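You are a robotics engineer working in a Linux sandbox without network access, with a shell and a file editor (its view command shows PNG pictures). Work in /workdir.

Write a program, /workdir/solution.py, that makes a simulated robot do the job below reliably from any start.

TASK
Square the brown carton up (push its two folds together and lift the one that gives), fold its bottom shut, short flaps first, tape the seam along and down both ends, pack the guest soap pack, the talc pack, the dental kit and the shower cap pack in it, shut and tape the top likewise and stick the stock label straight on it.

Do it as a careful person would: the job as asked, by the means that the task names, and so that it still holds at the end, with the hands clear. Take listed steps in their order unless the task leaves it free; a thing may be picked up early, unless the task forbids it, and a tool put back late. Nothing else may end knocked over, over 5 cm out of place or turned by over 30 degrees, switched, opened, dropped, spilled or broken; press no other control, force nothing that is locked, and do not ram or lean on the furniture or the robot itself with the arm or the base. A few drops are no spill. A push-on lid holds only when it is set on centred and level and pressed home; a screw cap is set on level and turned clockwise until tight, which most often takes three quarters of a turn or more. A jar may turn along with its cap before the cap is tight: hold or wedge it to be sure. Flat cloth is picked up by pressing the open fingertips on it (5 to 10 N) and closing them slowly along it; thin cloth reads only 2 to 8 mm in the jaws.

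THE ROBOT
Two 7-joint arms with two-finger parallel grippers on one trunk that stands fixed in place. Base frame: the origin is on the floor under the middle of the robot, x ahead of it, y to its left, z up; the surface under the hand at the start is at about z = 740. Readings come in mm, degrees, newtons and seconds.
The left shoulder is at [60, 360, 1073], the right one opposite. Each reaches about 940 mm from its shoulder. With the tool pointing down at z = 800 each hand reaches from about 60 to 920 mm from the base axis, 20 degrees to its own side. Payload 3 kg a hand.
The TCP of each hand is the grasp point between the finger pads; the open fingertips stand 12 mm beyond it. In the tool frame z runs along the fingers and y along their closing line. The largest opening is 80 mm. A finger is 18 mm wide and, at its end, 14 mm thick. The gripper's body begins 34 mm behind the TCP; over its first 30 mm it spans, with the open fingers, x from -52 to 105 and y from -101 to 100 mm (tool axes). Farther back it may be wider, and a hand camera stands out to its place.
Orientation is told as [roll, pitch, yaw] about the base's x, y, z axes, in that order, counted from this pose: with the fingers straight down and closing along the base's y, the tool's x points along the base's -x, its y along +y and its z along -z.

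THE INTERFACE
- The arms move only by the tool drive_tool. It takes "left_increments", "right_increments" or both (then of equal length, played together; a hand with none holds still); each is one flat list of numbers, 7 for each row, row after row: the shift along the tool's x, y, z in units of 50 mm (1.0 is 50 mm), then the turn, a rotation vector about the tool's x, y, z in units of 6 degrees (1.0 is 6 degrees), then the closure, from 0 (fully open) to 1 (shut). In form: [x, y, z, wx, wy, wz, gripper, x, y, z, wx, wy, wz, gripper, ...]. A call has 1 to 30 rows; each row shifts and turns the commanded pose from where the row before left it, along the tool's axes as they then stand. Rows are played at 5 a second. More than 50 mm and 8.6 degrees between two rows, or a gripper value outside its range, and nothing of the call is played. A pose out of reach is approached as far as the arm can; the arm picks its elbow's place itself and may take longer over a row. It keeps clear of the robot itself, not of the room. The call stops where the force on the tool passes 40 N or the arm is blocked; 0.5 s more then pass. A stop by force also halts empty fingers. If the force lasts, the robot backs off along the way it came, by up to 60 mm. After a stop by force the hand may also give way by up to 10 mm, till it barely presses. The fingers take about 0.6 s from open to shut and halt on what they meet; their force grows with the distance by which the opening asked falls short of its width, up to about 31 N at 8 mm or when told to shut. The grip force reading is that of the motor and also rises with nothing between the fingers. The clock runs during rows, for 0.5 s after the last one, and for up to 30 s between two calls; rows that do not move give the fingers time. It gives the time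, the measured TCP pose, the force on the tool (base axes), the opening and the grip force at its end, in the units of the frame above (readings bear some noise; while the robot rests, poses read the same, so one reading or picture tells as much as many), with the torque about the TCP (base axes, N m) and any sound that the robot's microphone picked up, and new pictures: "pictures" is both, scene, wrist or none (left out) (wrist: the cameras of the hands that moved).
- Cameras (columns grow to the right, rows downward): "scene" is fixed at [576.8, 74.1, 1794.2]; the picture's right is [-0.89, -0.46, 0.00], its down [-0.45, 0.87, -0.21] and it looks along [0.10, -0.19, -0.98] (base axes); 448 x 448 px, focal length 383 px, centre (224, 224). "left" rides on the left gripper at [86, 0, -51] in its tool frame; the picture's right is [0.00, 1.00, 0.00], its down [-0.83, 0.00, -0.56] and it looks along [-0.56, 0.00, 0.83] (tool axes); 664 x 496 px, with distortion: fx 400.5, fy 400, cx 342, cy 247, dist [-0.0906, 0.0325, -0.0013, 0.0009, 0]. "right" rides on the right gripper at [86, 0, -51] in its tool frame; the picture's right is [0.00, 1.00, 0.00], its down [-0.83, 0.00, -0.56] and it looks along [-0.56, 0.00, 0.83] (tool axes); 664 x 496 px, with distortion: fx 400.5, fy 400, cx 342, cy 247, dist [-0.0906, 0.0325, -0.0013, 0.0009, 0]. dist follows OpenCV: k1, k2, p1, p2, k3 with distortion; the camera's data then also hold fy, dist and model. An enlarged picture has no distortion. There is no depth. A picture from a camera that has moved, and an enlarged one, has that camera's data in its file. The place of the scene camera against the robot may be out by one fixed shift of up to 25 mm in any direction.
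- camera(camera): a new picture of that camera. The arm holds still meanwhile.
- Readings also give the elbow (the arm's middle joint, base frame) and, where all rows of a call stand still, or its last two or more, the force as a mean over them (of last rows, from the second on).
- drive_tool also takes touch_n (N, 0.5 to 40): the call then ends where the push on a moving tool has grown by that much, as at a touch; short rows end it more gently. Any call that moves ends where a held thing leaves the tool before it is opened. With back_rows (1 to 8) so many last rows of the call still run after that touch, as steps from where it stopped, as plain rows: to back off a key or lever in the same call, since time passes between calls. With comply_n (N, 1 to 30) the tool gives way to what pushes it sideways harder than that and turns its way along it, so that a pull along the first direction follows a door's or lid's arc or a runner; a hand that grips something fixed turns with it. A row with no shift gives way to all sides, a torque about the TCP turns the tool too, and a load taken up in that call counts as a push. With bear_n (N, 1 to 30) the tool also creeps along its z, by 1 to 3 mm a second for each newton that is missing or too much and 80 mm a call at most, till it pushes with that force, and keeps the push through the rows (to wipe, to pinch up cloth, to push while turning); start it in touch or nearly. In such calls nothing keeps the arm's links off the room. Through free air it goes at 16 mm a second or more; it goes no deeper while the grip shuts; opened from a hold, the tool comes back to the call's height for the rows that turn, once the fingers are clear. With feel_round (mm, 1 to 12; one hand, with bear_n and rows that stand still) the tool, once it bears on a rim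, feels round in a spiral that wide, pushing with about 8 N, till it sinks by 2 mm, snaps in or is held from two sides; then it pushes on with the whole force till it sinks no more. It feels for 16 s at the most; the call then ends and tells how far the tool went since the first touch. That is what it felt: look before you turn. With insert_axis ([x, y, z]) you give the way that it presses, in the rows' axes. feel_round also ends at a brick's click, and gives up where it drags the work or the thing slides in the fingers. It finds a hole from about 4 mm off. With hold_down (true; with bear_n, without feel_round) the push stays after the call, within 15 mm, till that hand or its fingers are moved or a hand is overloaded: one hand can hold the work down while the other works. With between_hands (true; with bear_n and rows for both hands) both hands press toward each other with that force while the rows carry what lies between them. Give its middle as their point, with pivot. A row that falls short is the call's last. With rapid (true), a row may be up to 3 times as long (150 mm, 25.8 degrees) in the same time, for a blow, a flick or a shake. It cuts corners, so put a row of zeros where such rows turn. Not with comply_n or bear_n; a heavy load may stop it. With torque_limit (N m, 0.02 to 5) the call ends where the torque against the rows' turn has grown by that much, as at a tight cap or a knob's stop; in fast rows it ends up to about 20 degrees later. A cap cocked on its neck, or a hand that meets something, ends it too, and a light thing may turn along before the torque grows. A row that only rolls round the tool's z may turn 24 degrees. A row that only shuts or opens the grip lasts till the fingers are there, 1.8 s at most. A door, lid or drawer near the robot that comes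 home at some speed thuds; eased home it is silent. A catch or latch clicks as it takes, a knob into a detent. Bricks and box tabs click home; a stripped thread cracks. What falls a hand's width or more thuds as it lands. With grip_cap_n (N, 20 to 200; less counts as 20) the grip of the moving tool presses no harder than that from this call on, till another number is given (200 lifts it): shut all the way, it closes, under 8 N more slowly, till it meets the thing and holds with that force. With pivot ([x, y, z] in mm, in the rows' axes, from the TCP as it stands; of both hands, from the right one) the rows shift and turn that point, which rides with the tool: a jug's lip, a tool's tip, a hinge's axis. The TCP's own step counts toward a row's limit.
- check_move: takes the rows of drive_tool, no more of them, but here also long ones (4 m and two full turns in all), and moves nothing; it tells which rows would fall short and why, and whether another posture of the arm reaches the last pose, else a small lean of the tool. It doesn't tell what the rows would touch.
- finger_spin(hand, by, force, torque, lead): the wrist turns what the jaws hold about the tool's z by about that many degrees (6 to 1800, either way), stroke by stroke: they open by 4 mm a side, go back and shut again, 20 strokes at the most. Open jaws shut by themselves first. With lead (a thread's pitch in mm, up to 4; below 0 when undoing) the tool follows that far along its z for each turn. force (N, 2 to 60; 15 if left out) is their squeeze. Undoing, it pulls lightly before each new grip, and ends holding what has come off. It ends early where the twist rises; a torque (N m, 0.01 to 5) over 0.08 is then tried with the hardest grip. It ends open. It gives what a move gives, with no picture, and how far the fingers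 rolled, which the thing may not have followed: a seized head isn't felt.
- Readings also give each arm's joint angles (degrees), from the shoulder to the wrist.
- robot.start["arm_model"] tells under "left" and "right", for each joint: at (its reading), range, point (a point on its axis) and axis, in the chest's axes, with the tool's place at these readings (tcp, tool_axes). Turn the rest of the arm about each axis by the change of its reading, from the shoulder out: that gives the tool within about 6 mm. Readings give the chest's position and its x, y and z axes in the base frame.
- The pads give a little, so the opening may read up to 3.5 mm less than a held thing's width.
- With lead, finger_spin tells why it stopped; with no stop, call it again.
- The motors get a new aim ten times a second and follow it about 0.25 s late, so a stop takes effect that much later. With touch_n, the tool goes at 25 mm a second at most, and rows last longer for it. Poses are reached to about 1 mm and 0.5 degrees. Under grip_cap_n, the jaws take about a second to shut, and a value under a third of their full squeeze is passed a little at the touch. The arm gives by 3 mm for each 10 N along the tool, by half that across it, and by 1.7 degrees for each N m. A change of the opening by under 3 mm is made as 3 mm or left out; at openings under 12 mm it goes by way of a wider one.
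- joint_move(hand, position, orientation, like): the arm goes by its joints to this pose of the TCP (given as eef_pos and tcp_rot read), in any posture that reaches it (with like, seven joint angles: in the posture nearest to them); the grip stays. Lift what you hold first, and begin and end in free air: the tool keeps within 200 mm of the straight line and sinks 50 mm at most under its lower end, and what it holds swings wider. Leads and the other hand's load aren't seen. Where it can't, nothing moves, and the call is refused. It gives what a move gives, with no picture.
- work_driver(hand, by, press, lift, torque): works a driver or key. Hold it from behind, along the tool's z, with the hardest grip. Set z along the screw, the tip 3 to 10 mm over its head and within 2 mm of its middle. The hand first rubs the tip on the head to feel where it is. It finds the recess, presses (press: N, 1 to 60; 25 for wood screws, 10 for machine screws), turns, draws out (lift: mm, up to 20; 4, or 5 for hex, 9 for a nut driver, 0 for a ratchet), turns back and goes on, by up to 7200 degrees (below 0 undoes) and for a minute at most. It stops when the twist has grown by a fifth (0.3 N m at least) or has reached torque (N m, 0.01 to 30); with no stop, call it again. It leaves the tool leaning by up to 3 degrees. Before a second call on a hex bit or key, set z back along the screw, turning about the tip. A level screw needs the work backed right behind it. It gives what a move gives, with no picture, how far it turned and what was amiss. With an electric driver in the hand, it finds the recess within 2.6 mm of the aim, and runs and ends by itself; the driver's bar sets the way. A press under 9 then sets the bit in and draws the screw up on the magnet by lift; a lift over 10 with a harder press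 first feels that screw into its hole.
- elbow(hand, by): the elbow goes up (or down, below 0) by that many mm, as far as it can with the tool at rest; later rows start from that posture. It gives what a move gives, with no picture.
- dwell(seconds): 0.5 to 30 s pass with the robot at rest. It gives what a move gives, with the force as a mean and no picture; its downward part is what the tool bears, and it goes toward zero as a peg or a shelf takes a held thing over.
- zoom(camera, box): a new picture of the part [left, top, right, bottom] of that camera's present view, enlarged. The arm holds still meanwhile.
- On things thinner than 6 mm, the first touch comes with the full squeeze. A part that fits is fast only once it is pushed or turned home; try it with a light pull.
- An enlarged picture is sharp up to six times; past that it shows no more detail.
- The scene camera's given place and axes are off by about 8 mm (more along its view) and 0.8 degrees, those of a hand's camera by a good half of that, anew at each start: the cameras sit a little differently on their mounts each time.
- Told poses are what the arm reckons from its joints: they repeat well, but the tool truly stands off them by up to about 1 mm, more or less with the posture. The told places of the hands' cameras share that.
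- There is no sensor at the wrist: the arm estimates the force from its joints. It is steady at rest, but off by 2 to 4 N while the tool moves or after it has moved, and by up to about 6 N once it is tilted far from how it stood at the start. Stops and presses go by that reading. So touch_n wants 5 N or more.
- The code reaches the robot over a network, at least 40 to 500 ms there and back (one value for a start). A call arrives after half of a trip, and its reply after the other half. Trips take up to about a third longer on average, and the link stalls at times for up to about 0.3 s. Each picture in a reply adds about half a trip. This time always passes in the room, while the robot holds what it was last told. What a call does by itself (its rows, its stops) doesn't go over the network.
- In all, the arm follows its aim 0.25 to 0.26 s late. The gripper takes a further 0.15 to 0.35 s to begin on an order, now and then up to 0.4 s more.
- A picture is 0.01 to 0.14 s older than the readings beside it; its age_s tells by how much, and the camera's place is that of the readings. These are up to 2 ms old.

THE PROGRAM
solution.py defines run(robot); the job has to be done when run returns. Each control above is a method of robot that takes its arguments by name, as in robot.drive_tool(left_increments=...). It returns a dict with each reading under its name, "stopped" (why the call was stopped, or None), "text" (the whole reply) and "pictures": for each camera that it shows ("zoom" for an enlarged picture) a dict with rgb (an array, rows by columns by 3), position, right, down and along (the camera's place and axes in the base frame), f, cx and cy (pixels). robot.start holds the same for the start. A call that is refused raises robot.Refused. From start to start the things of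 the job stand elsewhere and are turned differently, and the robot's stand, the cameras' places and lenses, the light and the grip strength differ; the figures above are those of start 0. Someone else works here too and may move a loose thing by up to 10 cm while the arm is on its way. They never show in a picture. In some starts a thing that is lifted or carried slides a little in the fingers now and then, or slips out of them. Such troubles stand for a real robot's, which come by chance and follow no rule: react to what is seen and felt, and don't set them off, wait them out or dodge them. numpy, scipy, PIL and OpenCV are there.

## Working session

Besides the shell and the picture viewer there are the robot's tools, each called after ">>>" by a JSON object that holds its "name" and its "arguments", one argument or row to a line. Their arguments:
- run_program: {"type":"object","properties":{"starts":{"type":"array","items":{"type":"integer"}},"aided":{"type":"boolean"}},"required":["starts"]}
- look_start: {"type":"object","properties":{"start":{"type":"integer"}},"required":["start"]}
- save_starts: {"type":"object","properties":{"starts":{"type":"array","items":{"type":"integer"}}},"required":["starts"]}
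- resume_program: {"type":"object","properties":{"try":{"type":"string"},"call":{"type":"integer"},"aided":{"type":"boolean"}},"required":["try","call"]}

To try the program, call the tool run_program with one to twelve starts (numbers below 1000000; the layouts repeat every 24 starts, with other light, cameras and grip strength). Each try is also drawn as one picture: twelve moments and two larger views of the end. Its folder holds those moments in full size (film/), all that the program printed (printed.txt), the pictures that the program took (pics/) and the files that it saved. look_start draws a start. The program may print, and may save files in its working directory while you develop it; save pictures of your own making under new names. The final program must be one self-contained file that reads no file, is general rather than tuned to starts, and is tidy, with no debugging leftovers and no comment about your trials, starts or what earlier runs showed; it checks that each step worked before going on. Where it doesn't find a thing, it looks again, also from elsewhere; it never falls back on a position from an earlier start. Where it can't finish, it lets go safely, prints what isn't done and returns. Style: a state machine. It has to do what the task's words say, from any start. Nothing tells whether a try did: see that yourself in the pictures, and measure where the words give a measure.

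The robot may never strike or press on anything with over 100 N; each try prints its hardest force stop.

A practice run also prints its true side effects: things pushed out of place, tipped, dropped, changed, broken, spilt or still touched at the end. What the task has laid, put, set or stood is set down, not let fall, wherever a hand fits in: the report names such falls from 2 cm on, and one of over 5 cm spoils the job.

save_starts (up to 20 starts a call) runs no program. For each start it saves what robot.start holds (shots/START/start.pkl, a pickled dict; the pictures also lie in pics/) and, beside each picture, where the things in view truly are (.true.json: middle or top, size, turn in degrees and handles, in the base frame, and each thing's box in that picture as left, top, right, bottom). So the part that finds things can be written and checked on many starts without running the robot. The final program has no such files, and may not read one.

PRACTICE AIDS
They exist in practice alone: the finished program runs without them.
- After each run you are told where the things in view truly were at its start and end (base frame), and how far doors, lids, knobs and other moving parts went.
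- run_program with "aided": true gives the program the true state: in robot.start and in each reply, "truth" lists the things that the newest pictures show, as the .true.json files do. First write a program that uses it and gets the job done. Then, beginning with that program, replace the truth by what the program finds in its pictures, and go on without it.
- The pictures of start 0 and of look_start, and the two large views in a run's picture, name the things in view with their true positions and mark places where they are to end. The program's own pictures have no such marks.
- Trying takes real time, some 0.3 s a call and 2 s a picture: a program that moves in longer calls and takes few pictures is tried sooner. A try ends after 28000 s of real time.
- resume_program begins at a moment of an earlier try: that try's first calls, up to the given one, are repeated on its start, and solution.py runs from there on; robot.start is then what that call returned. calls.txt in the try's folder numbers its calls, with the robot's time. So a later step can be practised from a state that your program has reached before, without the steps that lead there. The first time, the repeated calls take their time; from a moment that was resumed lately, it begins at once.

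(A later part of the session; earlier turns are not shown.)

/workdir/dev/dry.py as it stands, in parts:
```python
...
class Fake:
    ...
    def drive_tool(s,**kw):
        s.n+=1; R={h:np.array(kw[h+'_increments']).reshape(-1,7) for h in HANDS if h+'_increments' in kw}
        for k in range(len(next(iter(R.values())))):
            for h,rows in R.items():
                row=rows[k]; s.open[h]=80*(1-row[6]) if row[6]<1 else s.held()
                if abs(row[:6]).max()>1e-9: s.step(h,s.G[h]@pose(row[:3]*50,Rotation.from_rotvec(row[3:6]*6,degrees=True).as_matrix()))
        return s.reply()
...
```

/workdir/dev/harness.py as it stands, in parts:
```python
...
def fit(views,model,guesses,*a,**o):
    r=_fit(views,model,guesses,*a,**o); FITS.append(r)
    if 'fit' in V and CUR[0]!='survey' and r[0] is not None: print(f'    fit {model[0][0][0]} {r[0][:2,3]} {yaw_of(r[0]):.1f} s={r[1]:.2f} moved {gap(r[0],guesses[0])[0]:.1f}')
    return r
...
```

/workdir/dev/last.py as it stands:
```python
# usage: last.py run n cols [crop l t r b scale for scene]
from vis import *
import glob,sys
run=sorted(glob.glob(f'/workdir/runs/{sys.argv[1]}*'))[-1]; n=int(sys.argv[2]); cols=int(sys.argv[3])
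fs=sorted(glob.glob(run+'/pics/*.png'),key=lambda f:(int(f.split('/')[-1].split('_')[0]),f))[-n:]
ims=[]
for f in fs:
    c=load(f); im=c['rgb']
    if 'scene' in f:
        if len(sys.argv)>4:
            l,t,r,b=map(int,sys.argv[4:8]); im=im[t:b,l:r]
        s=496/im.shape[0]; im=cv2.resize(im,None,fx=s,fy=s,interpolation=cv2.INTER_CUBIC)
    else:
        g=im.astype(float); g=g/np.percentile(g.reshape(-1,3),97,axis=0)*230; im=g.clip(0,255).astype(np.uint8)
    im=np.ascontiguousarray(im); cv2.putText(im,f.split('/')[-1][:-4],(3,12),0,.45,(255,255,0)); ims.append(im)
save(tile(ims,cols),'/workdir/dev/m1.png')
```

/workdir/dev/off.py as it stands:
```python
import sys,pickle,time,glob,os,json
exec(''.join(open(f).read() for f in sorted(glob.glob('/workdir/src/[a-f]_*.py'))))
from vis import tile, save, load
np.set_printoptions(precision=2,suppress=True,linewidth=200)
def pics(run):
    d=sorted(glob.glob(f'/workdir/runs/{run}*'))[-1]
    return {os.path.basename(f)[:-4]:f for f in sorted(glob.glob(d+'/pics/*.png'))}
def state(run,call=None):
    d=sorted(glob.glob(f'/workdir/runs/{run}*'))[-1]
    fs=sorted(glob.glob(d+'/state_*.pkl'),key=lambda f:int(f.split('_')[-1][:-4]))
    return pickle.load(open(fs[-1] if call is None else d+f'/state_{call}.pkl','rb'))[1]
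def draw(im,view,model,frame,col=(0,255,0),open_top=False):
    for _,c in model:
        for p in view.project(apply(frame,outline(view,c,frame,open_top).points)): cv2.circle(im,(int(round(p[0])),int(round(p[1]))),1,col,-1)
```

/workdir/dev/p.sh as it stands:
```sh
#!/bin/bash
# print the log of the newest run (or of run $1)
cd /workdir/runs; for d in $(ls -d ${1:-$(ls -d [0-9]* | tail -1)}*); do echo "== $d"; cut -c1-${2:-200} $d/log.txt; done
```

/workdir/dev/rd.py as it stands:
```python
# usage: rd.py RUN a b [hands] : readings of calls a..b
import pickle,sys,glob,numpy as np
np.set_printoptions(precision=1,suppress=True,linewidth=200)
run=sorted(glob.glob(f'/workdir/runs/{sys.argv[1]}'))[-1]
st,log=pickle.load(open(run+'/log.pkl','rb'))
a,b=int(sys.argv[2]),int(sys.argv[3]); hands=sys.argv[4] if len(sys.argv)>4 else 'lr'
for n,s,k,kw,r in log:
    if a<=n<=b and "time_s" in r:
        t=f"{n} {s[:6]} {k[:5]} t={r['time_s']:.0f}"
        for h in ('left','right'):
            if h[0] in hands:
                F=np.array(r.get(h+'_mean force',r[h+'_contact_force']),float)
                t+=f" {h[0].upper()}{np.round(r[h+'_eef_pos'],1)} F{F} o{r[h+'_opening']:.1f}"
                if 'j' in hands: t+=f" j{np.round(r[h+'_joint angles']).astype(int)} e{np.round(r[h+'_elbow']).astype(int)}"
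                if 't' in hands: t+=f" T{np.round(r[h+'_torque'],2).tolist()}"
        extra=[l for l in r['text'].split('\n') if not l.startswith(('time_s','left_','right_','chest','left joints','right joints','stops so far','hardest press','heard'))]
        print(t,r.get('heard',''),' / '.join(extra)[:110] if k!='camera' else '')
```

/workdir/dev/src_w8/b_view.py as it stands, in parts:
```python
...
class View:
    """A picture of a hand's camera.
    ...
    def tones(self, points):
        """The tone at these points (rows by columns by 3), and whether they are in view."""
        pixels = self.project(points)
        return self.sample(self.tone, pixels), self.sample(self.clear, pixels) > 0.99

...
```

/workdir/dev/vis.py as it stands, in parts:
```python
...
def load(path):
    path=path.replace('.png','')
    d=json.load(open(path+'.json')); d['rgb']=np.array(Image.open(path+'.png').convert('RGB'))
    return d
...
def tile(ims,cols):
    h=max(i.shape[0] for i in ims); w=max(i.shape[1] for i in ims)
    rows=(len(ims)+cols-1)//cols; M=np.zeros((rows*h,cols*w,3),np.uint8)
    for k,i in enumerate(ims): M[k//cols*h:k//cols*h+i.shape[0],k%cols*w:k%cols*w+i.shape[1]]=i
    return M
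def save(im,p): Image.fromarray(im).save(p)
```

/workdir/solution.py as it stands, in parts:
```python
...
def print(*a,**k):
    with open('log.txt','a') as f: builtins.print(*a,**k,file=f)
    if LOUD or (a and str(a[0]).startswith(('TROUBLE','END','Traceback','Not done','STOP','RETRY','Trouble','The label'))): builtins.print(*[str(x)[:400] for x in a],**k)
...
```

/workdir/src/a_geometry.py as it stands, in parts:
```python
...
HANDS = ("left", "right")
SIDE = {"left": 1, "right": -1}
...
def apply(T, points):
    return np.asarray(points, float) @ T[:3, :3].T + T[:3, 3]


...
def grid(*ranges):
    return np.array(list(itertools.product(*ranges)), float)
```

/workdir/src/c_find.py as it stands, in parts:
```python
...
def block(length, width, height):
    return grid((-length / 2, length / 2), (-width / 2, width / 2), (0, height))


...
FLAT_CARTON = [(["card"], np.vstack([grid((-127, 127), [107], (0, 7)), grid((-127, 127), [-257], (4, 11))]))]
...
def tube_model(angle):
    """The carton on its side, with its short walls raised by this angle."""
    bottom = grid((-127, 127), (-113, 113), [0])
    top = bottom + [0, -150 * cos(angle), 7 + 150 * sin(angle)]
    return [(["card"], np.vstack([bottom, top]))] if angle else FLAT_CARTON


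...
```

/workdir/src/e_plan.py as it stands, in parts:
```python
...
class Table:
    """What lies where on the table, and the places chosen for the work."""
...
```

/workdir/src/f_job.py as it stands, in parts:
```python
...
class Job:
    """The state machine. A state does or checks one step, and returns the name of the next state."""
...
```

>>> {"name": "run_program", "arguments": {
  "starts": [13,20,18,1],
  "aided": true
}}

```text
start 13: the program ran to its end; ended at 157 s after 80 calls; force stops 0; side effects: none; picture: runs/076_start13/film.png
truly, at the start (base frame, mm): brown carton middle [710.0, -209.0, 742.0], turned -76.0 degrees; guest soap pack middle [509.0, 207.0, 756.0], turned -33.0 degrees; brown carton inside top [667.0, -220.0, 818.0], turned -76.0 degrees; talc pack middle [645.0, 209.0, 757.0], turned -112.0 degrees; dental kit middle [650.0, 11.0, 754.0], turned -108.0 degrees; shower cap pack middle [761.0, 169.0, 754.0], turned -52.0 degrees; stock label middle [768.0, 42.0, 815.0], turned -95.0 degrees; brown carton left bottom flap middle [620.0, -196.0, 748.0], turned to 0.0 degrees (shut 90.0, open 0.0); brown carton front bottom flap middle [624.0, -231.0, 742.0], turned to 0.0 degrees (shut 90.0, open 0.0); brown carton left wall middle [702.0, -175.0, 748.0], turned to 2.0 degrees (shut 90.0, open 0.0); brown carton back bottom flap middle [660.0, -376.0, 751.0], turned to 0.0 degrees (shut 90.0, open 0.0); brown carton back wall middle [746.0, -355.0, 751.0], turned to 178.0 degrees (shut 90.0, open 0.0); brown carton left top flap middle [784.0, -155.0, 748.0], turned to 0.0 degrees (shut 90.0, open 0.0); brown carton front top flap middle [797.0, -188.0, 742.0], turned to 0.0 degrees (shut 90.0, open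 0.0); brown carton back top flap middle [833.0, -334.0, 751.0], turned to 0.0 degrees (shut 90.0, open 0.0); label feeder middle [794.0, 40.0, 777.0], turned -95.0 degrees
truly, at the end (base frame, mm): brown carton middle [710.0, -209.0, 742.0], turned -76.0 degrees; guest soap pack middle [509.0, 207.0, 756.0], turned -33.0 degrees; brown carton inside top [667.0, -220.0, 818.0], turned -76.0 degrees; talc pack middle [645.0, 209.0, 757.0], turned -112.0 degrees; dental kit middle [650.0, 11.0, 754.0], turned -108.0 degrees; shower cap pack middle [761.0, 169.0, 754.0], turned -52.0 degrees; stock label middle [768.0, 42.0, 815.0], turned -95.0 degrees; blue tape gun middle [684.0, -582.0, 769.0], turned 20.0 degrees; brown carton right bottom flap middle [672.0, -409.0, 744.0], turned to -0.0 degrees (shut 90.0, open 0.0); brown carton back bottom flap middle [660.0, -376.0, 751.0], turned to 0.0 degrees (shut 90.0, open 0.0); brown carton back wall middle [746.0, -355.0, 751.0], turned to 178.0 degrees (shut 90.0, open 0.0); brown carton right top flap middle [837.0, -369.0, 744.0], turned to -0.0 degrees (shut 90.0, open 0.0); brown carton back top flap middle [833.0, -334.0, 751.0], turned to 0.0 degrees (shut 90.0, open 0.0); brown carton front bottom flap middle [624.0, -231.0, 742.0], turned to 0.0 degrees (shut 90.0, open 0.0); brown carton left bottom flap middle [620.0, -196.0, 748.0], turned to 0.0 degrees (shut 90.0, open 0.0); brown carton left wall middle [702.0, -175.0, 748.0], turned to 2.0 degrees (shut 90.0, open 0.0)
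truly, parts that move: brown carton left bottom flap turns from 90 (shut) to 0 (open) degrees: 0 at the start, 0 to 0 on the way, 0 at the end; brown carton front bottom flap turns from 90 (shut) to 0 (open) degrees: 0 at the start, 0 to 0 on the way, 0 at the end; brown carton left wall turns from 90 (shut) to 0 (open) degrees: 2 at the start, 2 to 2 on the way, 2 at the end; brown carton back bottom flap turns from 90 (shut) to 0 (open) degrees: 0 at the start, 0 to 0 on the way, 0 at the end; brown carton back wall turns from 90 (shut) to 0 (open) degrees: 178 at the start, 178 to 178 on the way, 178 at the end; brown carton left top flap turns from 90 (shut) to 0 (open) degrees: 0 at the start, 0 to 0 on the way, 0 at the end; brown carton front top flap turns from 90 (shut) to 0 (open) degrees: 0 at the start, 0 to 0 on the way, 0 at the end; brown carton back top flap turns from 90 (shut) to 0 (open) degrees: 0 at the start, 0 to 0 on the way, 0 at the end
END 80 157.2

start 20: the program ran to its end; ended at 157 s after 78 calls; force stops 0; side effects: none; picture: runs/076_start20/film.png
truly, at the start (base frame, mm): brown carton middle [690.0, -149.0, 742.0], turned -117.0 degrees; guest soap pack middle [507.0, 98.0, 756.0], turned -127.0 degrees; brown carton inside top [650.0, -128.0, 818.0], turned -117.0 degrees; talc pack middle [501.0, -32.0, 757.0], turned -139.0 degrees; dental kit middle [759.0, 226.0, 754.0], turned -10.0 degrees; shower cap pack middle [574.0, 252.0, 754.0], turned 63.0 degrees; stock label middle [729.0, 99.0, 815.0], turned -108.0 degrees; brown carton back bottom flap middle [542.0, -241.0, 751.0], turned to 0.0 degrees (shut 90.0, open 0.0); brown carton back wall middle [621.0, -282.0, 751.0], turned to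 178.0 degrees (shut 90.0, open 0.0); brown carton back top flap middle [700.0, -323.0, 751.0], turned to 0.0 degrees (shut 90.0, open 0.0); brown carton front bottom flap middle [611.0, -108.0, 742.0], turned to 0.0 degrees (shut 90.0, open 0.0); brown carton left bottom flap middle [630.0, -79.0, 748.0], turned to 0.0 degrees (shut 90.0, open 0.0); label feeder middle [754.0, 91.0, 777.0], turned -108.0 degrees; brown carton left wall middle [706.0, -117.0, 748.0], turned to 2.0 degrees (shut 90.0, open 0.0); brown carton front top flap middle [769.0, -189.0, 742.0], turned to 0.0 degrees (shut 90.0, open 0.0); blue tape gun middle [646.0, -539.0, 769.0], turned 8.0 degrees
truly, at the end (base frame, mm): brown carton middle [690.0, -149.0, 742.0], turned -117.0 degrees; guest soap pack middle [507.0, 98.0, 756.0], turned -127.0 degrees; brown carton inside top [650.0, -128.0, 818.0], turned -117.0 degrees; talc pack middle [501.0, -32.0, 757.0], turned -139.0 degrees; dental kit middle [759.0, 226.0, 754.0], turned -10.0 degrees; shower cap pack middle [574.0, 252.0, 754.0], turned 63.0 degrees; stock label middle [729.0, 99.0, 815.0], turned -108.0 degrees; blue tape gun middle [698.0, -553.0, 769.0], turned 8.0 degrees; brown carton right top flap middle [680.0, -352.0, 744.0], turned to -0.0 degrees (shut 90.0, open 0.0); brown carton back top flap middle [700.0, -323.0, 751.0], turned to 0.0 degrees (shut 90.0, open 0.0); brown carton back wall middle [621.0, -282.0, 751.0], turned to 178.0 degrees (shut 90.0, open 0.0); brown carton back bottom flap middle [542.0, -241.0, 751.0], turned to 0.0 degrees (shut 90.0, open 0.0); brown carton front top flap middle [769.0, -189.0, 742.0], turned to 0.0 degrees (shut 90.0, open 0.0); label feeder middle [754.0, 91.0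, 777.0], turned -108.0 degrees; brown carton left top flap middle [781.0, -156.0, 748.0], turned to 0.0 degrees (shut 90.0, open 0.0)
truly, parts that move: brown carton back bottom flap turns from 90 (shut) to 0 (open) degrees: 0 at the start, 0 to 0 on the way, 0 at the end; brown carton back wall turns from 90 (shut) to 0 (open) degrees: 178 at the start, 178 to 178 on the way, 178 at the end; brown carton back top flap turns from 90 (shut) to 0 (open) degrees: 0 at the start, 0 to 0 on the way, 0 at the end; brown carton front bottom flap turns from 90 (shut) to 0 (open) degrees: 0 at the start, 0 to 0 on the way, 0 at the end; brown carton left bottom flap turns from 90 (shut) to 0 (open) degrees: 0 at the start, 0 to 0 on the way, 0 at the end; brown carton left wall turns from 90 (shut) to 0 (open) degrees: 2 at the start, 2 to 2 on the way, 2 at the end; brown carton front top flap turns from 90 (shut) to 0 (open) degrees: 0 at the start, 0 to 0 on the way, 0 at the end; brown carton right bottom flap turns from 90 (shut) to 0 (open) degrees: -0 at the start, -0 to -0 on the way, -0 at the end
END 78 156.4

start 18: the program ran to its end; ended at 108 s after 52 calls; force stops 0; side effects: none; picture: runs/076_start18/film.png
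truly, at the start (base frame, mm): brown carton middle [724.0, -234.0, 742.0], turned -102.0 degrees; guest soap pack middle [649.0, -10.0, 756.0], turned -104.0 degrees; brown carton inside top [680.0, -225.0, 818.0], turned -102.0 degrees; talc pack middle [741.0, 210.0, 757.0], turned 88.0 degrees; dental kit middle [776.0, 35.0, 754.0], turned 141.0 degrees; shower cap pack middle [620.0, 119.0, 754.0], turned -102.0 degrees; stock label middle [903.0, -31.0, 815.0], turned -93.0 degrees; brown carton back bottom flap middle [606.0, -362.0, 751.0], turned to 0.0 degrees (shut 90.0, open 0.0); brown carton front bottom flap middle [637.0, -216.0, 742.0], turned to 0.0 degrees (shut 90.0, open 0.0); brown carton back wall middle [693.0, -381.0, 751.0], turned to 178.0 degrees (shut 90.0, open 0.0); brown carton left bottom flap middle [648.0, -182.0, 748.0], turned to 0.0 degrees (shut 90.0, open 0.0); brown carton left wall middle [731.0, -199.0, 748.0], turned to 2.0 degrees (shut 90.0, open 0.0); brown carton back top flap middle [780.0, -399.0, 751.0], turned to 0.0 degrees (shut 90.0, open 0.0); brown carton front top flap middle [811.0, -252.0, 742.0], turned to 0.0 degrees (shut 90.0, open 0.0); brown carton left top flap middle [814.0, -217.0, 748.0], turned to 0.0 degrees (shut 90.0, open 0.0)
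truly, at the end (base frame, mm): brown carton middle [724.0, -234.0, 742.0], turned -102.0 degrees; guest soap pack middle [649.0, -10.0, 756.0], turned -104.0 degrees; brown carton inside top [680.0, -225.0, 818.0], turned -102.0 degrees; talc pack middle [741.0, 210.0, 757.0], turned 88.0 degrees; dental kit middle [776.0, 35.0, 754.0], turned 141.0 degrees; shower cap pack middle [620.0, 119.0, 754.0], turned -102.0 degrees; stock label middle [903.0, -31.0, 815.0], turned -93.0 degrees; blue tape gun middle [829.0, -653.0, 769.0], turned 24.0 degrees; brown carton right top flap middle [769.0, -432.0, 744.0], turned to -0.0 degrees (shut 90.0, open 0.0); brown carton back top flap middle [780.0, -399.0, 751.0], turned to 0.0 degrees (shut 90.0, open 0.0); brown carton back wall middle [693.0, -381.0, 751.0], turned to 178.0 degrees (shut 90.0, open 0.0); brown carton back bottom flap middle [606.0, -362.0, 751.0], turned to 0.0 degrees (shut 90.0, open 0.0); brown carton front top flap middle [811.0, -252.0, 742.0], turned to 0.0 degrees (shut 90.0, open 0.0)
truly, parts that move: brown carton back bottom flap turns from 90 (shut) to 0 (open) degrees: 0 at the start, 0 to 0 on the way, 0 at the end; brown carton front bottom flap turns from 90 (shut) to 0 (open) degrees: 0 at the start, 0 to 0 on the way, 0 at the end; brown carton back wall turns from 90 (shut) to 0 (open) degrees: 178 at the start, 178 to 178 on the way, 178 at the end; brown carton left bottom flap turns from 90 (shut) to 0 (open) degrees: 0 at the start, 0 to 0 on the way, 0 at the end; brown carton left wall turns from 90 (shut) to 0 (open) degrees: 2 at the start, 2 to 2 on the way, 2 at the end; brown carton back top flap turns from 90 (shut) to 0 (open) degrees: 0 at the start, 0 to 0 on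 the way, 0 at the end; brown carton front top flap turns from 90 (shut) to 0 (open) degrees: 0 at the start, 0 to 0 on the way, 0 at the end; brown carton left top flap turns from 90 (shut) to 0 (open) degrees: 0 at the start, 0 to 0 on the way, 0 at the end
END 52 107.5

start 1: the program ran to its end; ended at 127 s after 65 calls; force stops 0; side effects: none; picture: runs/076_start1/film.png
truly, at the start (base frame, mm): brown carton middle [696.0, -190.0, 742.0], turned -93.0 degrees; guest soap pack middle [490.0, 92.0, 756.0], turned 52.0 degrees; brown carton inside top [651.0, -188.0, 818.0], turned -93.0 degrees; talc pack middle [725.0, 215.0, 757.0], turned 79.0 degrees; dental kit middle [612.0, -33.0, 754.0], turned -179.0 degrees; shower cap pack middle [544.0, 216.0, 754.0], turned -146.0 degrees; stock label middle [745.0, 50.0, 815.0], turned -90.0 degrees; brown carton front bottom flap middle [607.0, -186.0, 742.0], turned to 0.0 degrees (shut 90.0, open 0.0); brown carton back bottom flap middle [600.0, -336.0, 751.0], turned to 0.0 degrees (shut 90.0, open 0.0); brown carton left bottom flap middle [613.0, -151.0, 748.0], turned to 0.0 degrees (shut 90.0, open 0.0); brown carton right bottom flap middle [602.0, -371.0, 744.0], turned to -0.0 degrees (shut 90.0, open 0.0); brown carton back wall middle [689.0, -340.0, 751.0], turned to 178.0 degrees (shut 90.0, open 0.0); brown carton left wall middle [697.0, -155.0, 748.0], turned to 2.0 degrees (shut 90.0, open 0.0); label feeder middle [771.0, 50.0, 777.0], turned -90.0 degrees; brown carton left top flap middle [782.0, -159.0, 748.0], turned to 0.0 degrees (shut 90.0, open 0.0); brown carton front top flap middle [784.0, -194.0, 742.0], turned to 0.0 degrees (shut 90.0, open 0.0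)
truly, at the end (base frame, mm): brown carton middle [696.0, -190.0, 742.0], turned -93.0 degrees; guest soap pack middle [490.0, 92.0, 756.0], turned 52.0 degrees; brown carton inside top [651.0, -188.0, 818.0], turned -93.0 degrees; talc pack middle [725.0, 215.0, 757.0], turned 79.0 degrees; dental kit middle [612.0, -33.0, 754.0], turned -179.0 degrees; shower cap pack middle [544.0, 216.0, 754.0], turned -146.0 degrees; stock label middle [745.0, 50.0, 815.0], turned -90.0 degrees; blue tape gun middle [641.0, -585.0, 769.0], turned 9.0 degrees; brown carton right bottom flap middle [602.0, -371.0, 744.0], turned to -0.0 degrees (shut 90.0, open 0.0); brown carton right wall middle [687.0, -375.0, 744.0], turned to 2.0 degrees (shut 90.0, open 0.0); brown carton back bottom flap middle [600.0, -336.0, 751.0], turned to 0.0 degrees (shut 90.0, open 0.0); brown carton back wall middle [689.0, -340.0, 751.0], turned to 178.0 degrees (shut 90.0, open 0.0); brown carton right top flap middle [772.0, -379.0, 744.0], turned to -0.0 degrees (shut 90.0, open 0.0); brown carton back top flap middle [777.0, -344.0, 751.0], turned to 0.0 degrees (shut 90.0, open 0.0); brown carton front bottom flap middle [607.0, -186.0, 742.0], turned to 0.0 degrees (shut 90.0, open 0.0); label feeder middle [771.0, 50.0, 777.0], turned -90.0 degrees
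truly, parts that move: brown carton front bottom flap turns from 90 (shut) to 0 (open) degrees: 0 at the start, 0 to 0 on the way, 0 at the end; brown carton back bottom flap turns from 90 (shut) to 0 (open) degrees: 0 at the start, 0 to 0 on the way, 0 at the end; brown carton left bottom flap turns from 90 (shut) to 0 (open) degrees: 0 at the start, 0 to 0 on the way, 0 at the end; brown carton right bottom flap turns from 90 (shut) to 0 (open) degrees: -0 at the start, -0 to -0 on the way, -0 at the end; brown carton back wall turns from 90 (shut) to 0 (open) degrees: 178 at the start, 178 to 178 on the way, 178 at the end; brown carton left wall turns from 90 (shut) to 0 (open) degrees: 2 at the start, 2 to 2 on the way, 2 at the end; brown carton left top flap turns from 90 (shut) to 0 (open) degrees: 0 at the start, 0 to 0 on the way, 0 at the end; brown carton front top flap turns from 90 (shut) to 0 (open) degrees: 0 at the start, 0 to 0 on the way, 0 at the end
END 65 126.6
```

```bash
cd /workdir/dev && ./p.sh 076 330 | grep -av survey
```

```text
== 076_start1

cycle 0 held [-4.  -0.7 29.5] o=22.0 grip 22.5 up [-3.5 -1.1 29.7] o=22.0 far [-3.4 -0.6 29.1] o=22.0 near [-3.7 -0.3 29.4] o=22.0 back [-3.9 -0.3 29. ] o=22.0
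cycle 1 XX the fingers met something beside the gun's handle
cycle 2 held [-4.5 -0.4 28. ] o=22.0 grip 22.2 up [-4.9 -1.1 25.8] o=22.0 far [-4.1 -1.1 26.7] o=22.0 near [-4.3  0.1 26.2] o=22.0 back [-4.3 -0.5 26.6] o=22.0
cycle 3 held [-4.2 -0.2 29.4] o=22.0 grip 21.3 up [-4.4 -0.4 28.7] o=22.0 far [-3.4 -0.2 28.5] o=22.0 near [-3.7 -0.6 28.6] o=22.0 back [-3.2 -0.7 29.3] o=22.0END 65 126.6
== 076_start13

cycle 0 held [-3.9  0.1 28.7] o=22.0 grip 23.3 up [-3.3 -0.  28.3] o=22.0 far [-3.9 -0.2 28.7] o=22.0 near [-4.2 -0.6 28.6] o=22.0 back [-3.1  1.  27.8] o=22.0
cycle 1 held [-3.9 -0.2 29.5] o=22.0 grip 22.8 up [-3.3  0.6 29.7] o=22.0 10s [-3.3  0.6 29.7] o=22.0 far [-3.3 -0.2 29.2] o=22.0 near [-3.4 -0.7 29.3] o=22.0 back [-3.5  0.3 29.3] o=22.0
cycle 2 held [-3.4  0.7 28.2] o=22.0 grip 23.1 up [-3.5  0.7 27.7] o=22.0 far [-3.3 -0.3 28.2] o=22.0 near [-3.9 -0.3 27.7] o=22.0 back [-4.5  0.6 24.6] o=22.0
cycle 3 held [-3.2  0.3 28.5] o=22.0 grip 22.8 up [-2.5  0.4 29.3] o=22.0 far [-2.8 -0.9 28.4] o=22.0 near [-2.7 -0.3 28.7] o=22.0 back [-2.3  0.7 28. ] o=22.0END 80 157.2
== 076_start18

cycle 0 XX the fingers met something beside the gun's handle
cycle 1 XX the fingers met something beside the gun's handle
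cycle 2 held [-3.1 -1.3 28.3] o=21.8 grip 43.3 up [-3.5 -1.5 28. ] o=21.8 far [-1.7  0.8 29.5] o=21.8 near [-2.1 -0.1 28.9] o=21.8 back [-3.7 -0.8 27.6] o=21.8
cycle 3 held [-3.1 -1.6 28.6] o=21.8 grip 44.2 up [-2.5 -1.1 28.8] o=21.8 far [-2.3  1.1 30. ] o=21.8 near [-1.8 -1.  30.3] o=21.8 back [-3.5 -1.1 29.4] o=21.8END 52 107.5
== 076_start20

cycle 0 held [-0.4 -0.1 28.6] o=21.8 grip 23.0 up [-0.6  0.1 28. ] o=21.8 far [-2.1  0.  27. ] o=21.8 near [-1.8  0.  27.4] o=21.8 back [-0.7  0.3 28. ] o=21.8
cycle 1 held [ 0.3  0.1 29. ] o=21.8 grip 23.5 up [ 0.  -0.2 28.2] o=21.8 10s [ 0.  -0.2 29.2] o=21.8 far [-1.6 -0.2 26.7] o=21.8 near [-0.2 -0.  27.3] o=21.8
    #39 R p=[ 619. -562. 1018.] e=[0. 0. 0.] F=[ 1.  -0.2 -0.2] o=0.0 thud stopped in row 21 (right hand): the held thing left the tool; the commanded pose is now the measured one XX stopped in row 21 (right hand): the held thing left the tool; the comm
cycle 2 held [-0.1 -0.1 29.4] o=21.8 grip 23.2 up [ 0.1  0.7 28.3] o=21.8 far [-0.5 -0.2 27.5] o=21.8 near [-0.4  0.4 28.1] o=21.8 back [ 0.2 -0.3 28.2] o=21.8
cycle 3 held [ 0.3  0.7 29.4] o=21.8 grip 22.9 up [ 0.3  0.5 28.7] o=21.8 far [-1.1 -0.4 27.5] o=21.8 near [-0.3 -0.2 29. ] o=21.8 back [ 0.  -0.2 29.1] o=21.8END 78 156.4
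```

```bash
cd /workdir/dev && ls ../runs/075_start13/film | tr '\n' ' ' && python3 - <<'EOF'
from vis import *
import glob
ims=[]
for s in (13,18,20):
    f=sorted(glob.glob(f'/workdir/runs/075_start{s}/pics/*scene.png'),key=lambda f:int(f.split('/')[-1].split('_')[0]))[-1]
    im=load(f)['rgb'][40:400,100:448]; ims.append(cv2.resize(im,None,fx=1.5,fy=1.5,interpolation=cv2.INTER_CUBIC))
save(tile(ims,3),'m1.png')
EOF
```

```text
00_0s.png 01_30s.png 02_55s.png 03_89s.png 04_114s.png 05_152s.png 06_189s.png 07_265s.png 08_329s.png 09_435s.png 10_536s.png 11_606s.png 
```

View /workdir/dev/m1.png

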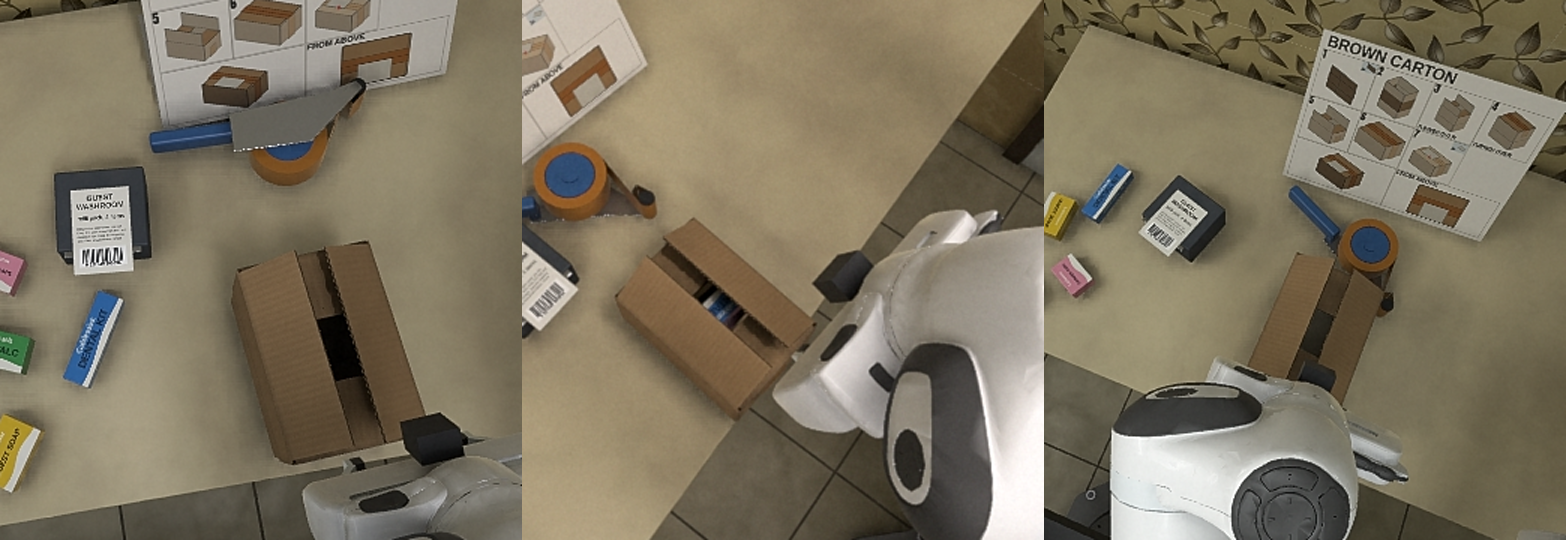

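```bash
cd /workdir/dev && sed -n 30,42p ../runs/076_start20/calls.txt | cut -c1-150; python3 - <<'EOF'
import pickle
st,log=pickle.load(open('/workdir/runs/076_start20/log.pkl','rb'))
rows=[kw for n,s,k,kw,r in log if n==39][0]['right_increments']
open('/workdir/solution.py','w').write('''
import numpy as np
from scipy.spatial.transform import Rotation
ROWS=np.array(%r).reshape(-1,7)
def run(robot):
    r=robot.drive_tool(right_increments=ROWS[:17].ravel().tolist(),pictures='wrist'); k=17
    while True:
        R=Rotation.from_euler('xyz',r['right_tcp_rot'],degrees=True).as_matrix()@np.diag([-1,1,-1])
        g=[t for t in r.get('truth',[]) if t['name']=='blue tape gun']
        print(k,round(r['time_s'],1),r['right_opening'],r['right_grip_force'],(R.T@(np.array(g[0]['centre'])-r['right_eef_pos'])).round(1) if g else None,r['stopped'])
        if r['stopped'] or k>=len(ROWS): break
        r=robot.drive_tool(right_increments=ROWS[k].tolist(),pictures='wrist'); k+=1
'''%(rows,))
print(len(rows)//7)
EOF
```

```text
30 57.5 s camera
31 60.5 s drive_tool
32 60.6 s camera
33 71.2 s dwell
34 71.4 s camera
35 77.5 s drive_tool
36 77.6 s camera
37 80.9 s drive_tool
38 81.1 s camera
39 85.8 s drive_tool
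40 86.8 s drive_tool
41 88.4 s drive_tool
42 88.5 s camera
27
```

>>> {"name": "resume_program", "arguments": {
  "try": "076_start20",
  "call": 38,
  "aided": true
}}

```text
start 20: the program ran to its end; ended at 87 s after 2 calls; force stops 0; side effects: none; picture: runs/077_start20/film.png
truly, at the start (base frame, mm): brown carton middle [690.0, -149.0, 742.0], turned -117.0 degrees; guest soap pack middle [507.0, 98.0, 756.0], turned -127.0 degrees; brown carton inside top [650.0, -128.0, 818.0], turned -117.0 degrees; talc pack middle [501.0, -32.0, 757.0], turned -139.0 degrees; dental kit middle [759.0, 226.0, 754.0], turned -10.0 degrees; shower cap pack middle [574.0, 252.0, 754.0], turned 63.0 degrees; stock label middle [729.0, 99.0, 815.0], turned -108.0 degrees; brown carton back bottom flap middle [542.0, -241.0, 751.0], turned to 0.0 degrees (shut 90.0, open 0.0); brown carton back wall middle [621.0, -282.0, 751.0], turned to 178.0 degrees (shut 90.0, open 0.0); brown carton back top flap middle [700.0, -323.0, 751.0], turned to 0.0 degrees (shut 90.0, open 0.0); brown carton front bottom flap middle [611.0, -108.0, 742.0], turned to 0.0 degrees (shut 90.0, open 0.0); brown carton left bottom flap middle [630.0, -79.0, 748.0], turned to 0.0 degrees (shut 90.0, open 0.0); label feeder middle [754.0, 91.0, 777.0], turned -108.0 degrees; brown carton left wall middle [706.0, -117.0, 748.0], turned to 2.0 degrees (shut 90.0, open 0.0); brown carton front top flap middle [769.0, -189.0, 742.0], turned to 0.0 degrees (shut 90.0, open 0.0); blue tape gun middle [646.0, -539.0, 769.0], turned 8.0 degrees
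truly, at the end (base frame, mm): brown carton middle [690.0, -149.0, 742.0], turned -117.0 degrees; guest soap pack middle [507.0, 98.0, 756.0], turned -127.0 degrees; brown carton inside top [650.0, -128.0, 818.0], turned -117.0 degrees; talc pack middle [501.0, -32.0, 757.0], turned -139.0 degrees; dental kit middle [759.0, 226.0, 754.0], turned -10.0 degrees; shower cap pack middle [574.0, 252.0, 754.0], turned 63.0 degrees; stock label middle [729.0, 99.0, 815.0], turned -108.0 degrees; blue tape gun middle [678.0, -520.0, 769.0], turned 21.0 degrees; brown carton right top flap middle [680.0, -352.0, 744.0], turned to -0.0 degrees (shut 90.0, open 0.0); brown carton right wall middle [605.0, -313.0, 744.0], turned to 2.0 degrees (shut 90.0, open 0.0); brown carton back top flap middle [700.0, -323.0, 751.0], turned to 0.0 degrees (shut 90.0, open 0.0); brown carton back wall middle [621.0, -282.0, 751.0], turned to 178.0 degrees (shut 90.0, open 0.0); label feeder middle [754.0, 91.0, 777.0], turned -108.0 degrees; brown carton back bottom flap middle [542.0, -241.0, 751.0], turned to 0.0 degrees (shut 90.0, open 0.0)
truly, parts that move: brown carton back bottom flap turns from 90 (shut) to 0 (open) degrees: 0 at the start, 0 to 0 on the way, 0 at the end; brown carton back wall turns from 90 (shut) to 0 (open) degrees: 178 at the start, 178 to 178 on the way, 178 at the end; brown carton back top flap turns from 90 (shut) to 0 (open) degrees: 0 at the start, 0 to 0 on the way, 0 at the end; brown carton front bottom flap turns from 90 (shut) to 0 (open) degrees: 0 at the start, 0 to 0 on the way, 0 at the end; brown carton left bottom flap turns from 90 (shut) to 0 (open) degrees: 0 at the start, 0 to 0 on the way, 0 at the end; brown carton left wall turns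 from 90 (shut) to 0 (open) degrees: 2 at the start, 2 to 2 on the way, 2 at the end; brown carton front top flap turns from 90 (shut) to 0 (open) degrees: 0 at the start, 0 to 0 on the way, 0 at the end; brown carton left top flap turns from 90 (shut) to 0 (open) degrees: 0 at the start, 0 to 0 on the way, 0 at the end
17 85.2 21.8 22.9 [-31.8  18.4   3.5] None
18 86.4 0.0 17.7 [-78.1 -35.4 273.3] stopped in row 1 (right hand): the held thing left the tool; the commanded pose is now the measured one
```

```bash
cd /workdir/dev && grep -a -A4 -m1 'check_standing' ../runs/075_start1/log.txt | cut -c1-250; echo; for s in 0 2 4 10 13 16 18 20 21; do grep -a -A1 'check_short' ../runs/075_start$s/log.txt | grep -ao 'shows=[0-9.]* shows=[0-9.]* flap_edges=[0-9.]*' | tr '\n' ';'; echo; done; python3 rd.py 075_start1 62 82 lr | cut -c1-150 | head -12; python3 last.py 075_start1 3 3
```

```text
[stand_up 57] between_hands=-0.704 between_hands=10.649[check_standing 64]  fits 0.55 0.55  C [ 550. -173.] 2 s=0.55 a=90 e=[-1.9  7.3] 2.0 W=90 B[0 0 0 0] T[0 -0 . .] t90
 flap_edges=0.144[fold_short 68][check_short_flaps 74]  fits 0.56 0.56  C [ 554. -165.] -1 s=0.56 a=90 e=[2.7 7.5] -1.3 W=91 B[85 87 0 0] T[0 -0 . .] t90
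 shows=1.000 shows=0.000[fold_short 77][check_short_flaps 83]  fits 0.56 0.56  C [ 554. -161.] -1 s=0.56 a=90 e=[2.7 7.2] -1.3 W=88.8 B[93 87 0 0] T[0 -0 . .] t90
 shows=1.000 shows=0.000[fold_short 86][check_short_flaps 92]  fits 0.56 0.56  C [ 554. -159.] -1 s=0.56 a=90 e=[3.8 7.7] -1.0 W=88.6 B[94 87 0 0] T[0 -0 . .] t90
 shows=1.000 shows=0.000[fold_short 95][check_short_flaps 101]  fits 0.55 0.55  C [ 553. -157.] -1 s=0.55 a=90 e=[3.1 7.7] -1.0 W=88.8 B[94 87 0 0] T[0 -0 . .] t90

shows=1.000 shows=1.000 flap_edges=0.384;shows=1.000 shows=1.000 flap_edges=0.573;
shows=1.000 shows=1.000 flap_edges=0.369;
shows=1.000 shows=1.000 flap_edges=0.419;shows=1.000 shows=1.000 flap_edges=0.602;
shows=1.000 shows=1.000 flap_edges=0.358;
shows=1.000 shows=1.000 flap_edges=0.426;
shows=1.000 shows=1.000 flap_edges=0.401;shows=1.000 shows=1.000 flap_edges=0.543;
shows=1.000 shows=1.000 flap_edges=0.385;shows=1.000 shows=1.000 flap_edges=0.585;
shows=1.000 shows=0.986 flap_edges=0.411;
shows=1.000 shows=1.000 flap_edges=0.379;shows=1.000 shows=1.000 flap_edges=0.537;
62 stand_ drive t=156 L[586.7 -54.4 876.1] F[1.2 8.  5.9] o47.8 R[ 584.3 -305.8  876.3] F[ 2.2 -7.1  0.5] o48.0  
63 stand_ drive t=157 L[584.7 -29.6 876.3] F[0.4 1.1 5. ] o48.0 R[ 583.1 -330.2  876.2] F[ 1.3  2.1 -0.7] o48.0  
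64 stand_ drive t=159 L[ 575.    14.7 1066. ] F[0.4 0.1 3.4] o48.0 R[ 573.3 -375.3 1065.1] F[2.2 2.4 0.2] o48.0  
65 check_ drive t=166 L[ 551.6   25.7 1055.2] F[-0.5  0.8  1.3] o80.0 R[ 548.9 -386.5 1056.1] F[ 2.6  2.  -0.1] o80.0  
66 check_ drive t=167 L[ 551.4   26.  1056. ] F[-0.1  0.7  1.4] o80.0 R[ 549.  -386.5 1055.9] F[1.2 1.9 0.9] o80.0  
69 fold_s drive t=171 L[ 542.4   37.4 1037.6] F[0.8 0.2 2.2] o80.0 R[ 557.3 -382.2 1038.6] F[1.5 2.4 0.6] o80.0  
70 fold_s drive t=172 L[544.2  13.  958.7] F[1.8 1.2 2.1] o80.0 R[ 555.9 -358.8  957.8] F[ 2.1  3.  -0.6] o80.0  
71 fold_s drive t=178 L[546.6 -45.2 882.2] F[ 1.8 -3.7  1.2] o80.0 R[ 554.6 -300.   881.2] F[2.2 5.5 2.4] o80.0  
72 fold_s dwell t=208 L[546.6 -45.1 882.1] F[ 1.6 -3.4  0.9] o80.0 R[ 554.6 -300.6  880.7] F[2.5 5.5 1.7] o80.0  
73 fold_s drive t=211 L[546.5 -40.9 948.2] F[ 0.1 -0.9  1.1] o80.0 R[ 554.1 -305.1  946.8] F[ 4.6  2.3 -2.9] o80.0  
74 fold_s drive t=212 L[ 544.7  -11.3 1048. ] F[0.5 0.  2.3] o80.0 R[ 555.  -335.3 1047.5] F[ 0.6  2.3 -0.7] o80.0  
75 check_ drive t=216 L[ 543.4   33.5 1055.9] F[-1.   1.   1.1] o80.0 R[ 557.4 -377.6 1055. ] F[ 2.   3.2 -0.9] o80.0  
```

View /workdir/dev/m1.png

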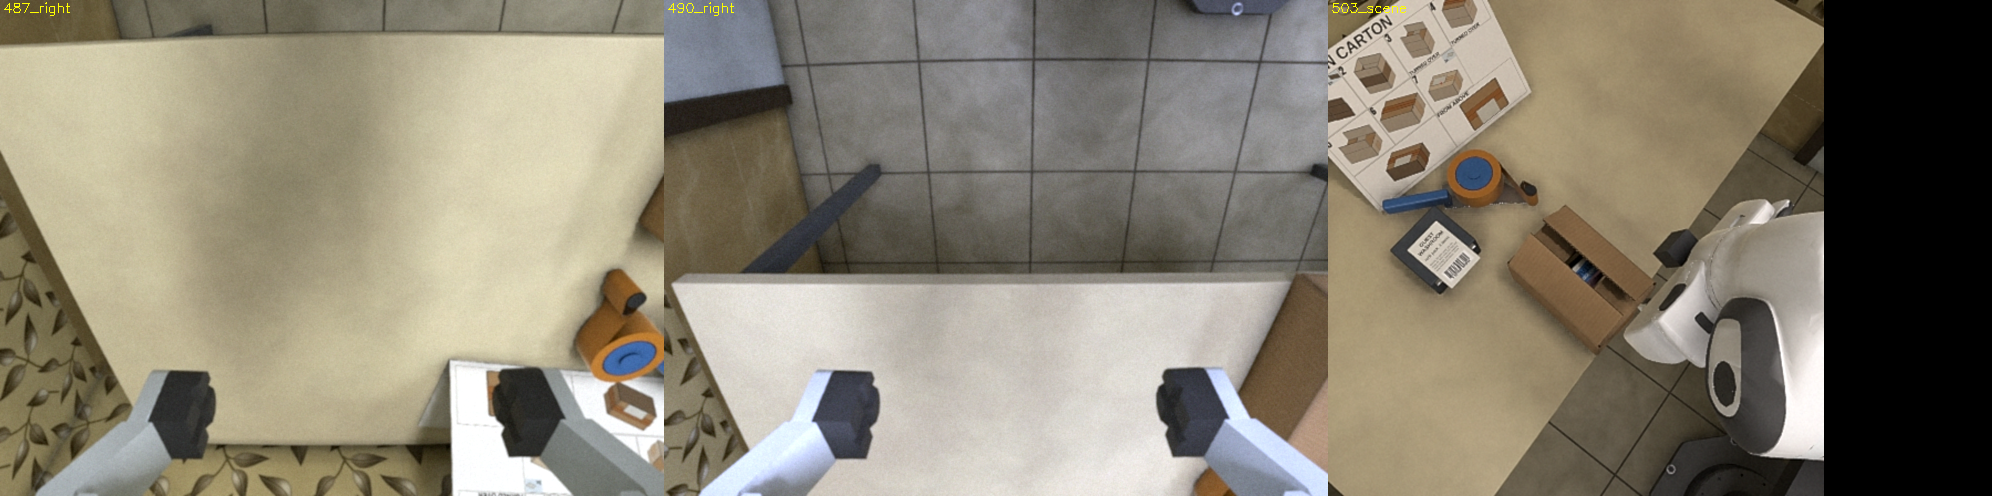

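```bash
cd /workdir/dev && sed -i "s#run=sorted(glob.glob(f'/workdir/runs/{sys.argv\[1\]}\*'))\[-1\]#run=sorted(glob.glob(f'/workdir/runs/{sys.argv[1]}*'))[0]#" last.py && sed -i "s#glob.glob(f'/workdir/runs/{run}\*'))\[-1\]#glob.glob(f'/workdir/runs/{run}*'))[0]#" off.py && cat > ds.py <<'EOF'
from off import *
def shots(run):
    """call -> (state name, camera, file, job state, reply)"""
    d=f'/workdir/runs/{run}'; st,log=pickle.load(open(d+'/log.pkl','rb'))
    fs=[f for f in sorted(glob.glob(d+'/pics/*.png'),key=lambda f:int(f.split('/')[-1].split('_')[0])) if not os.path.basename(f).startswith('000_')]
    cams=[(n,s,kw['camera'],r) for n,s,k,kw,r in log if k=='camera']
    calls=sorted(int(f.split('_')[-1][:-4]) for f in glob.glob(d+'/state_*.pkl')); out={}
    for (n,s,c,r),f in zip(cams,fs):
        k=max(k for k in calls if k<n) if s!='survey' else calls[1]
        out[n]=(s,c,f,pickle.load(open(d+f'/state_{k}.pkl','rb'))[1])
    return out
def view_of(shot):
    s,c,f,S=shot; return View(load(f),S['arms']['mount'][c],S['arms']['table_tone'][c],80)
def job_of(S):
    job=Job.__new__(Job); job.__dict__.update(S['job']); job.table=Table(0,0); job.table.__dict__.update(S['table']); return job
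def looks(run):
    P=shots(run)
    for n,a in P.items():
        b=P.get(n+1)
        if b and a[1]=='left' and b[1]=='right' and a[0]!='survey':
            job=job_of(a[3]); V=[view_of(a),view_of(b)]
            if a[0] in('check_standing','check_flip'): job.shape='open'
            if a[0]=='check_flip': job.bottom_up=False
            model = {"flat": FLAT_CARTON}.get(job.shape) or [(["card"], block(*((157, 227) if job.across else (227, 157)), job.rim))]
            if a[0]=='size_up': model=tube_model(90); job.shape='tube'
            job.carton,sc=fit(V,model,[job.carton],36,12,job.shape=='open')
            yield a[0],n,job,V,[a[2],b[2]]
EOF
head -c 420 ../runs/075_start1/log.txt; echo; python3 - <<'EOF'
from ds import *
P=shots('075_start1'); S=P[76][3] if 76 in P else P[77][3]
print({h:(S['arms']['mount'][h][:3,3],Rotation.from_matrix(S['arms']['mount'][h][:3,:3]).as_rotvec(degrees=True),S['arms']['table_tone'][h]) for h in HANDS})
for s,n,job,V,fs in looks('075_start1'):
    if s=='check_short_flaps':
        ims=[]
        for h,v,f in zip(HANDS,V,fs):
            pts=apply(job.carton,grid(np.linspace(-50,50,30),np.linspace(57*SIDE[h],100*SIDE[h],30),[176]))
            print(h,np.median(v.tones(pts[None])[0][0],axis=0))
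            im=load(f)['rgb'].copy(); draw(im,v,[(0,block(157,227,179))],job.carton,open_top=True); ims.append(im)
        save(tile(ims,2),'m1.png'); break
for r in (0,2,4,13,16,20):
  for s,n,job,V,fs in looks(f'075_start{r}'):
    if s=='check_short_flaps':
        print(r,[np.median(v.tones(apply(job.carton,grid(np.linspace(-50,50,30),np.linspace(57*SIDE[h],100*SIDE[h],30),[176]))[None])[0][0],axis=0) for h,v in zip(HANDS,V)]); break
EOF
```

```text
[survey 0]    front 421.0 left 459.0 Q [ 541. -190.] W [ 571. -150.] 10; brown  [2.7 5.3] 0.9 blue t [4.9 5.3] -0.6 stock  [3.6 4.7] 0.0 talc p [1.2 3.9] -0.0 guest  [-4.3  7.7] -0.7 shower [0.9 3.6] 0.5 dental [1.8 4.9] 0.2
[clear_space 6]  pack dent [612. -31.] 1 (125, 36, 28) s=0.74[clear_space 16][drag 16]  fits 0.55 0.55  C [ 699. -186.] -3 s=0.55 a=0 e=[2.6 3.8] 0.0 W=2 B[0 -0 . .] T[0 -0 . .] t0
[drag 28]  fit
{'left': (array([ 0.74,  5.13, -0.07]), array([ 0.11, -0.34, -0.15]), array([ 0.09, -0.27,  1.47], dtype=float32)), 'right': (array([ 2.17, -5.1 , 10.9 ]), array([ 0.31, -0.51,  0.6 ]), array([ 0.23, -0.37,  1.44], dtype=float32))}
left [ 0.15 -0.1  -0.07]
right [ 0.01 -0.01 -0.03]
0 [array([ 0.14, -0.11, -0.13], dtype=float32), array([ 0.13, -0.09, -0.07], dtype=float32)]
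2 [array([ 0.14, -0.11, -0.14], dtype=float32), array([ 0.14, -0.1 , -0.16], dtype=float32)]
4 [array([ 0.14, -0.11, -0.1 ], dtype=float32), array([ 0.14, -0.1 , -0.08], dtype=float32)]
13 [array([ 0.15, -0.11, -0.05], dtype=float32), array([ 0.12, -0.08, -0.03], dtype=float32)]
16 [array([ 0.13, -0.09, -0.11], dtype=float32), array([ 0.13, -0.1 , -0.1 ], dtype=float32)]
20 [array([ 0.12, -0.09, -0.11], dtype=float32), array([ 0.11, -0.07, -0.04], dtype=float32)]
```

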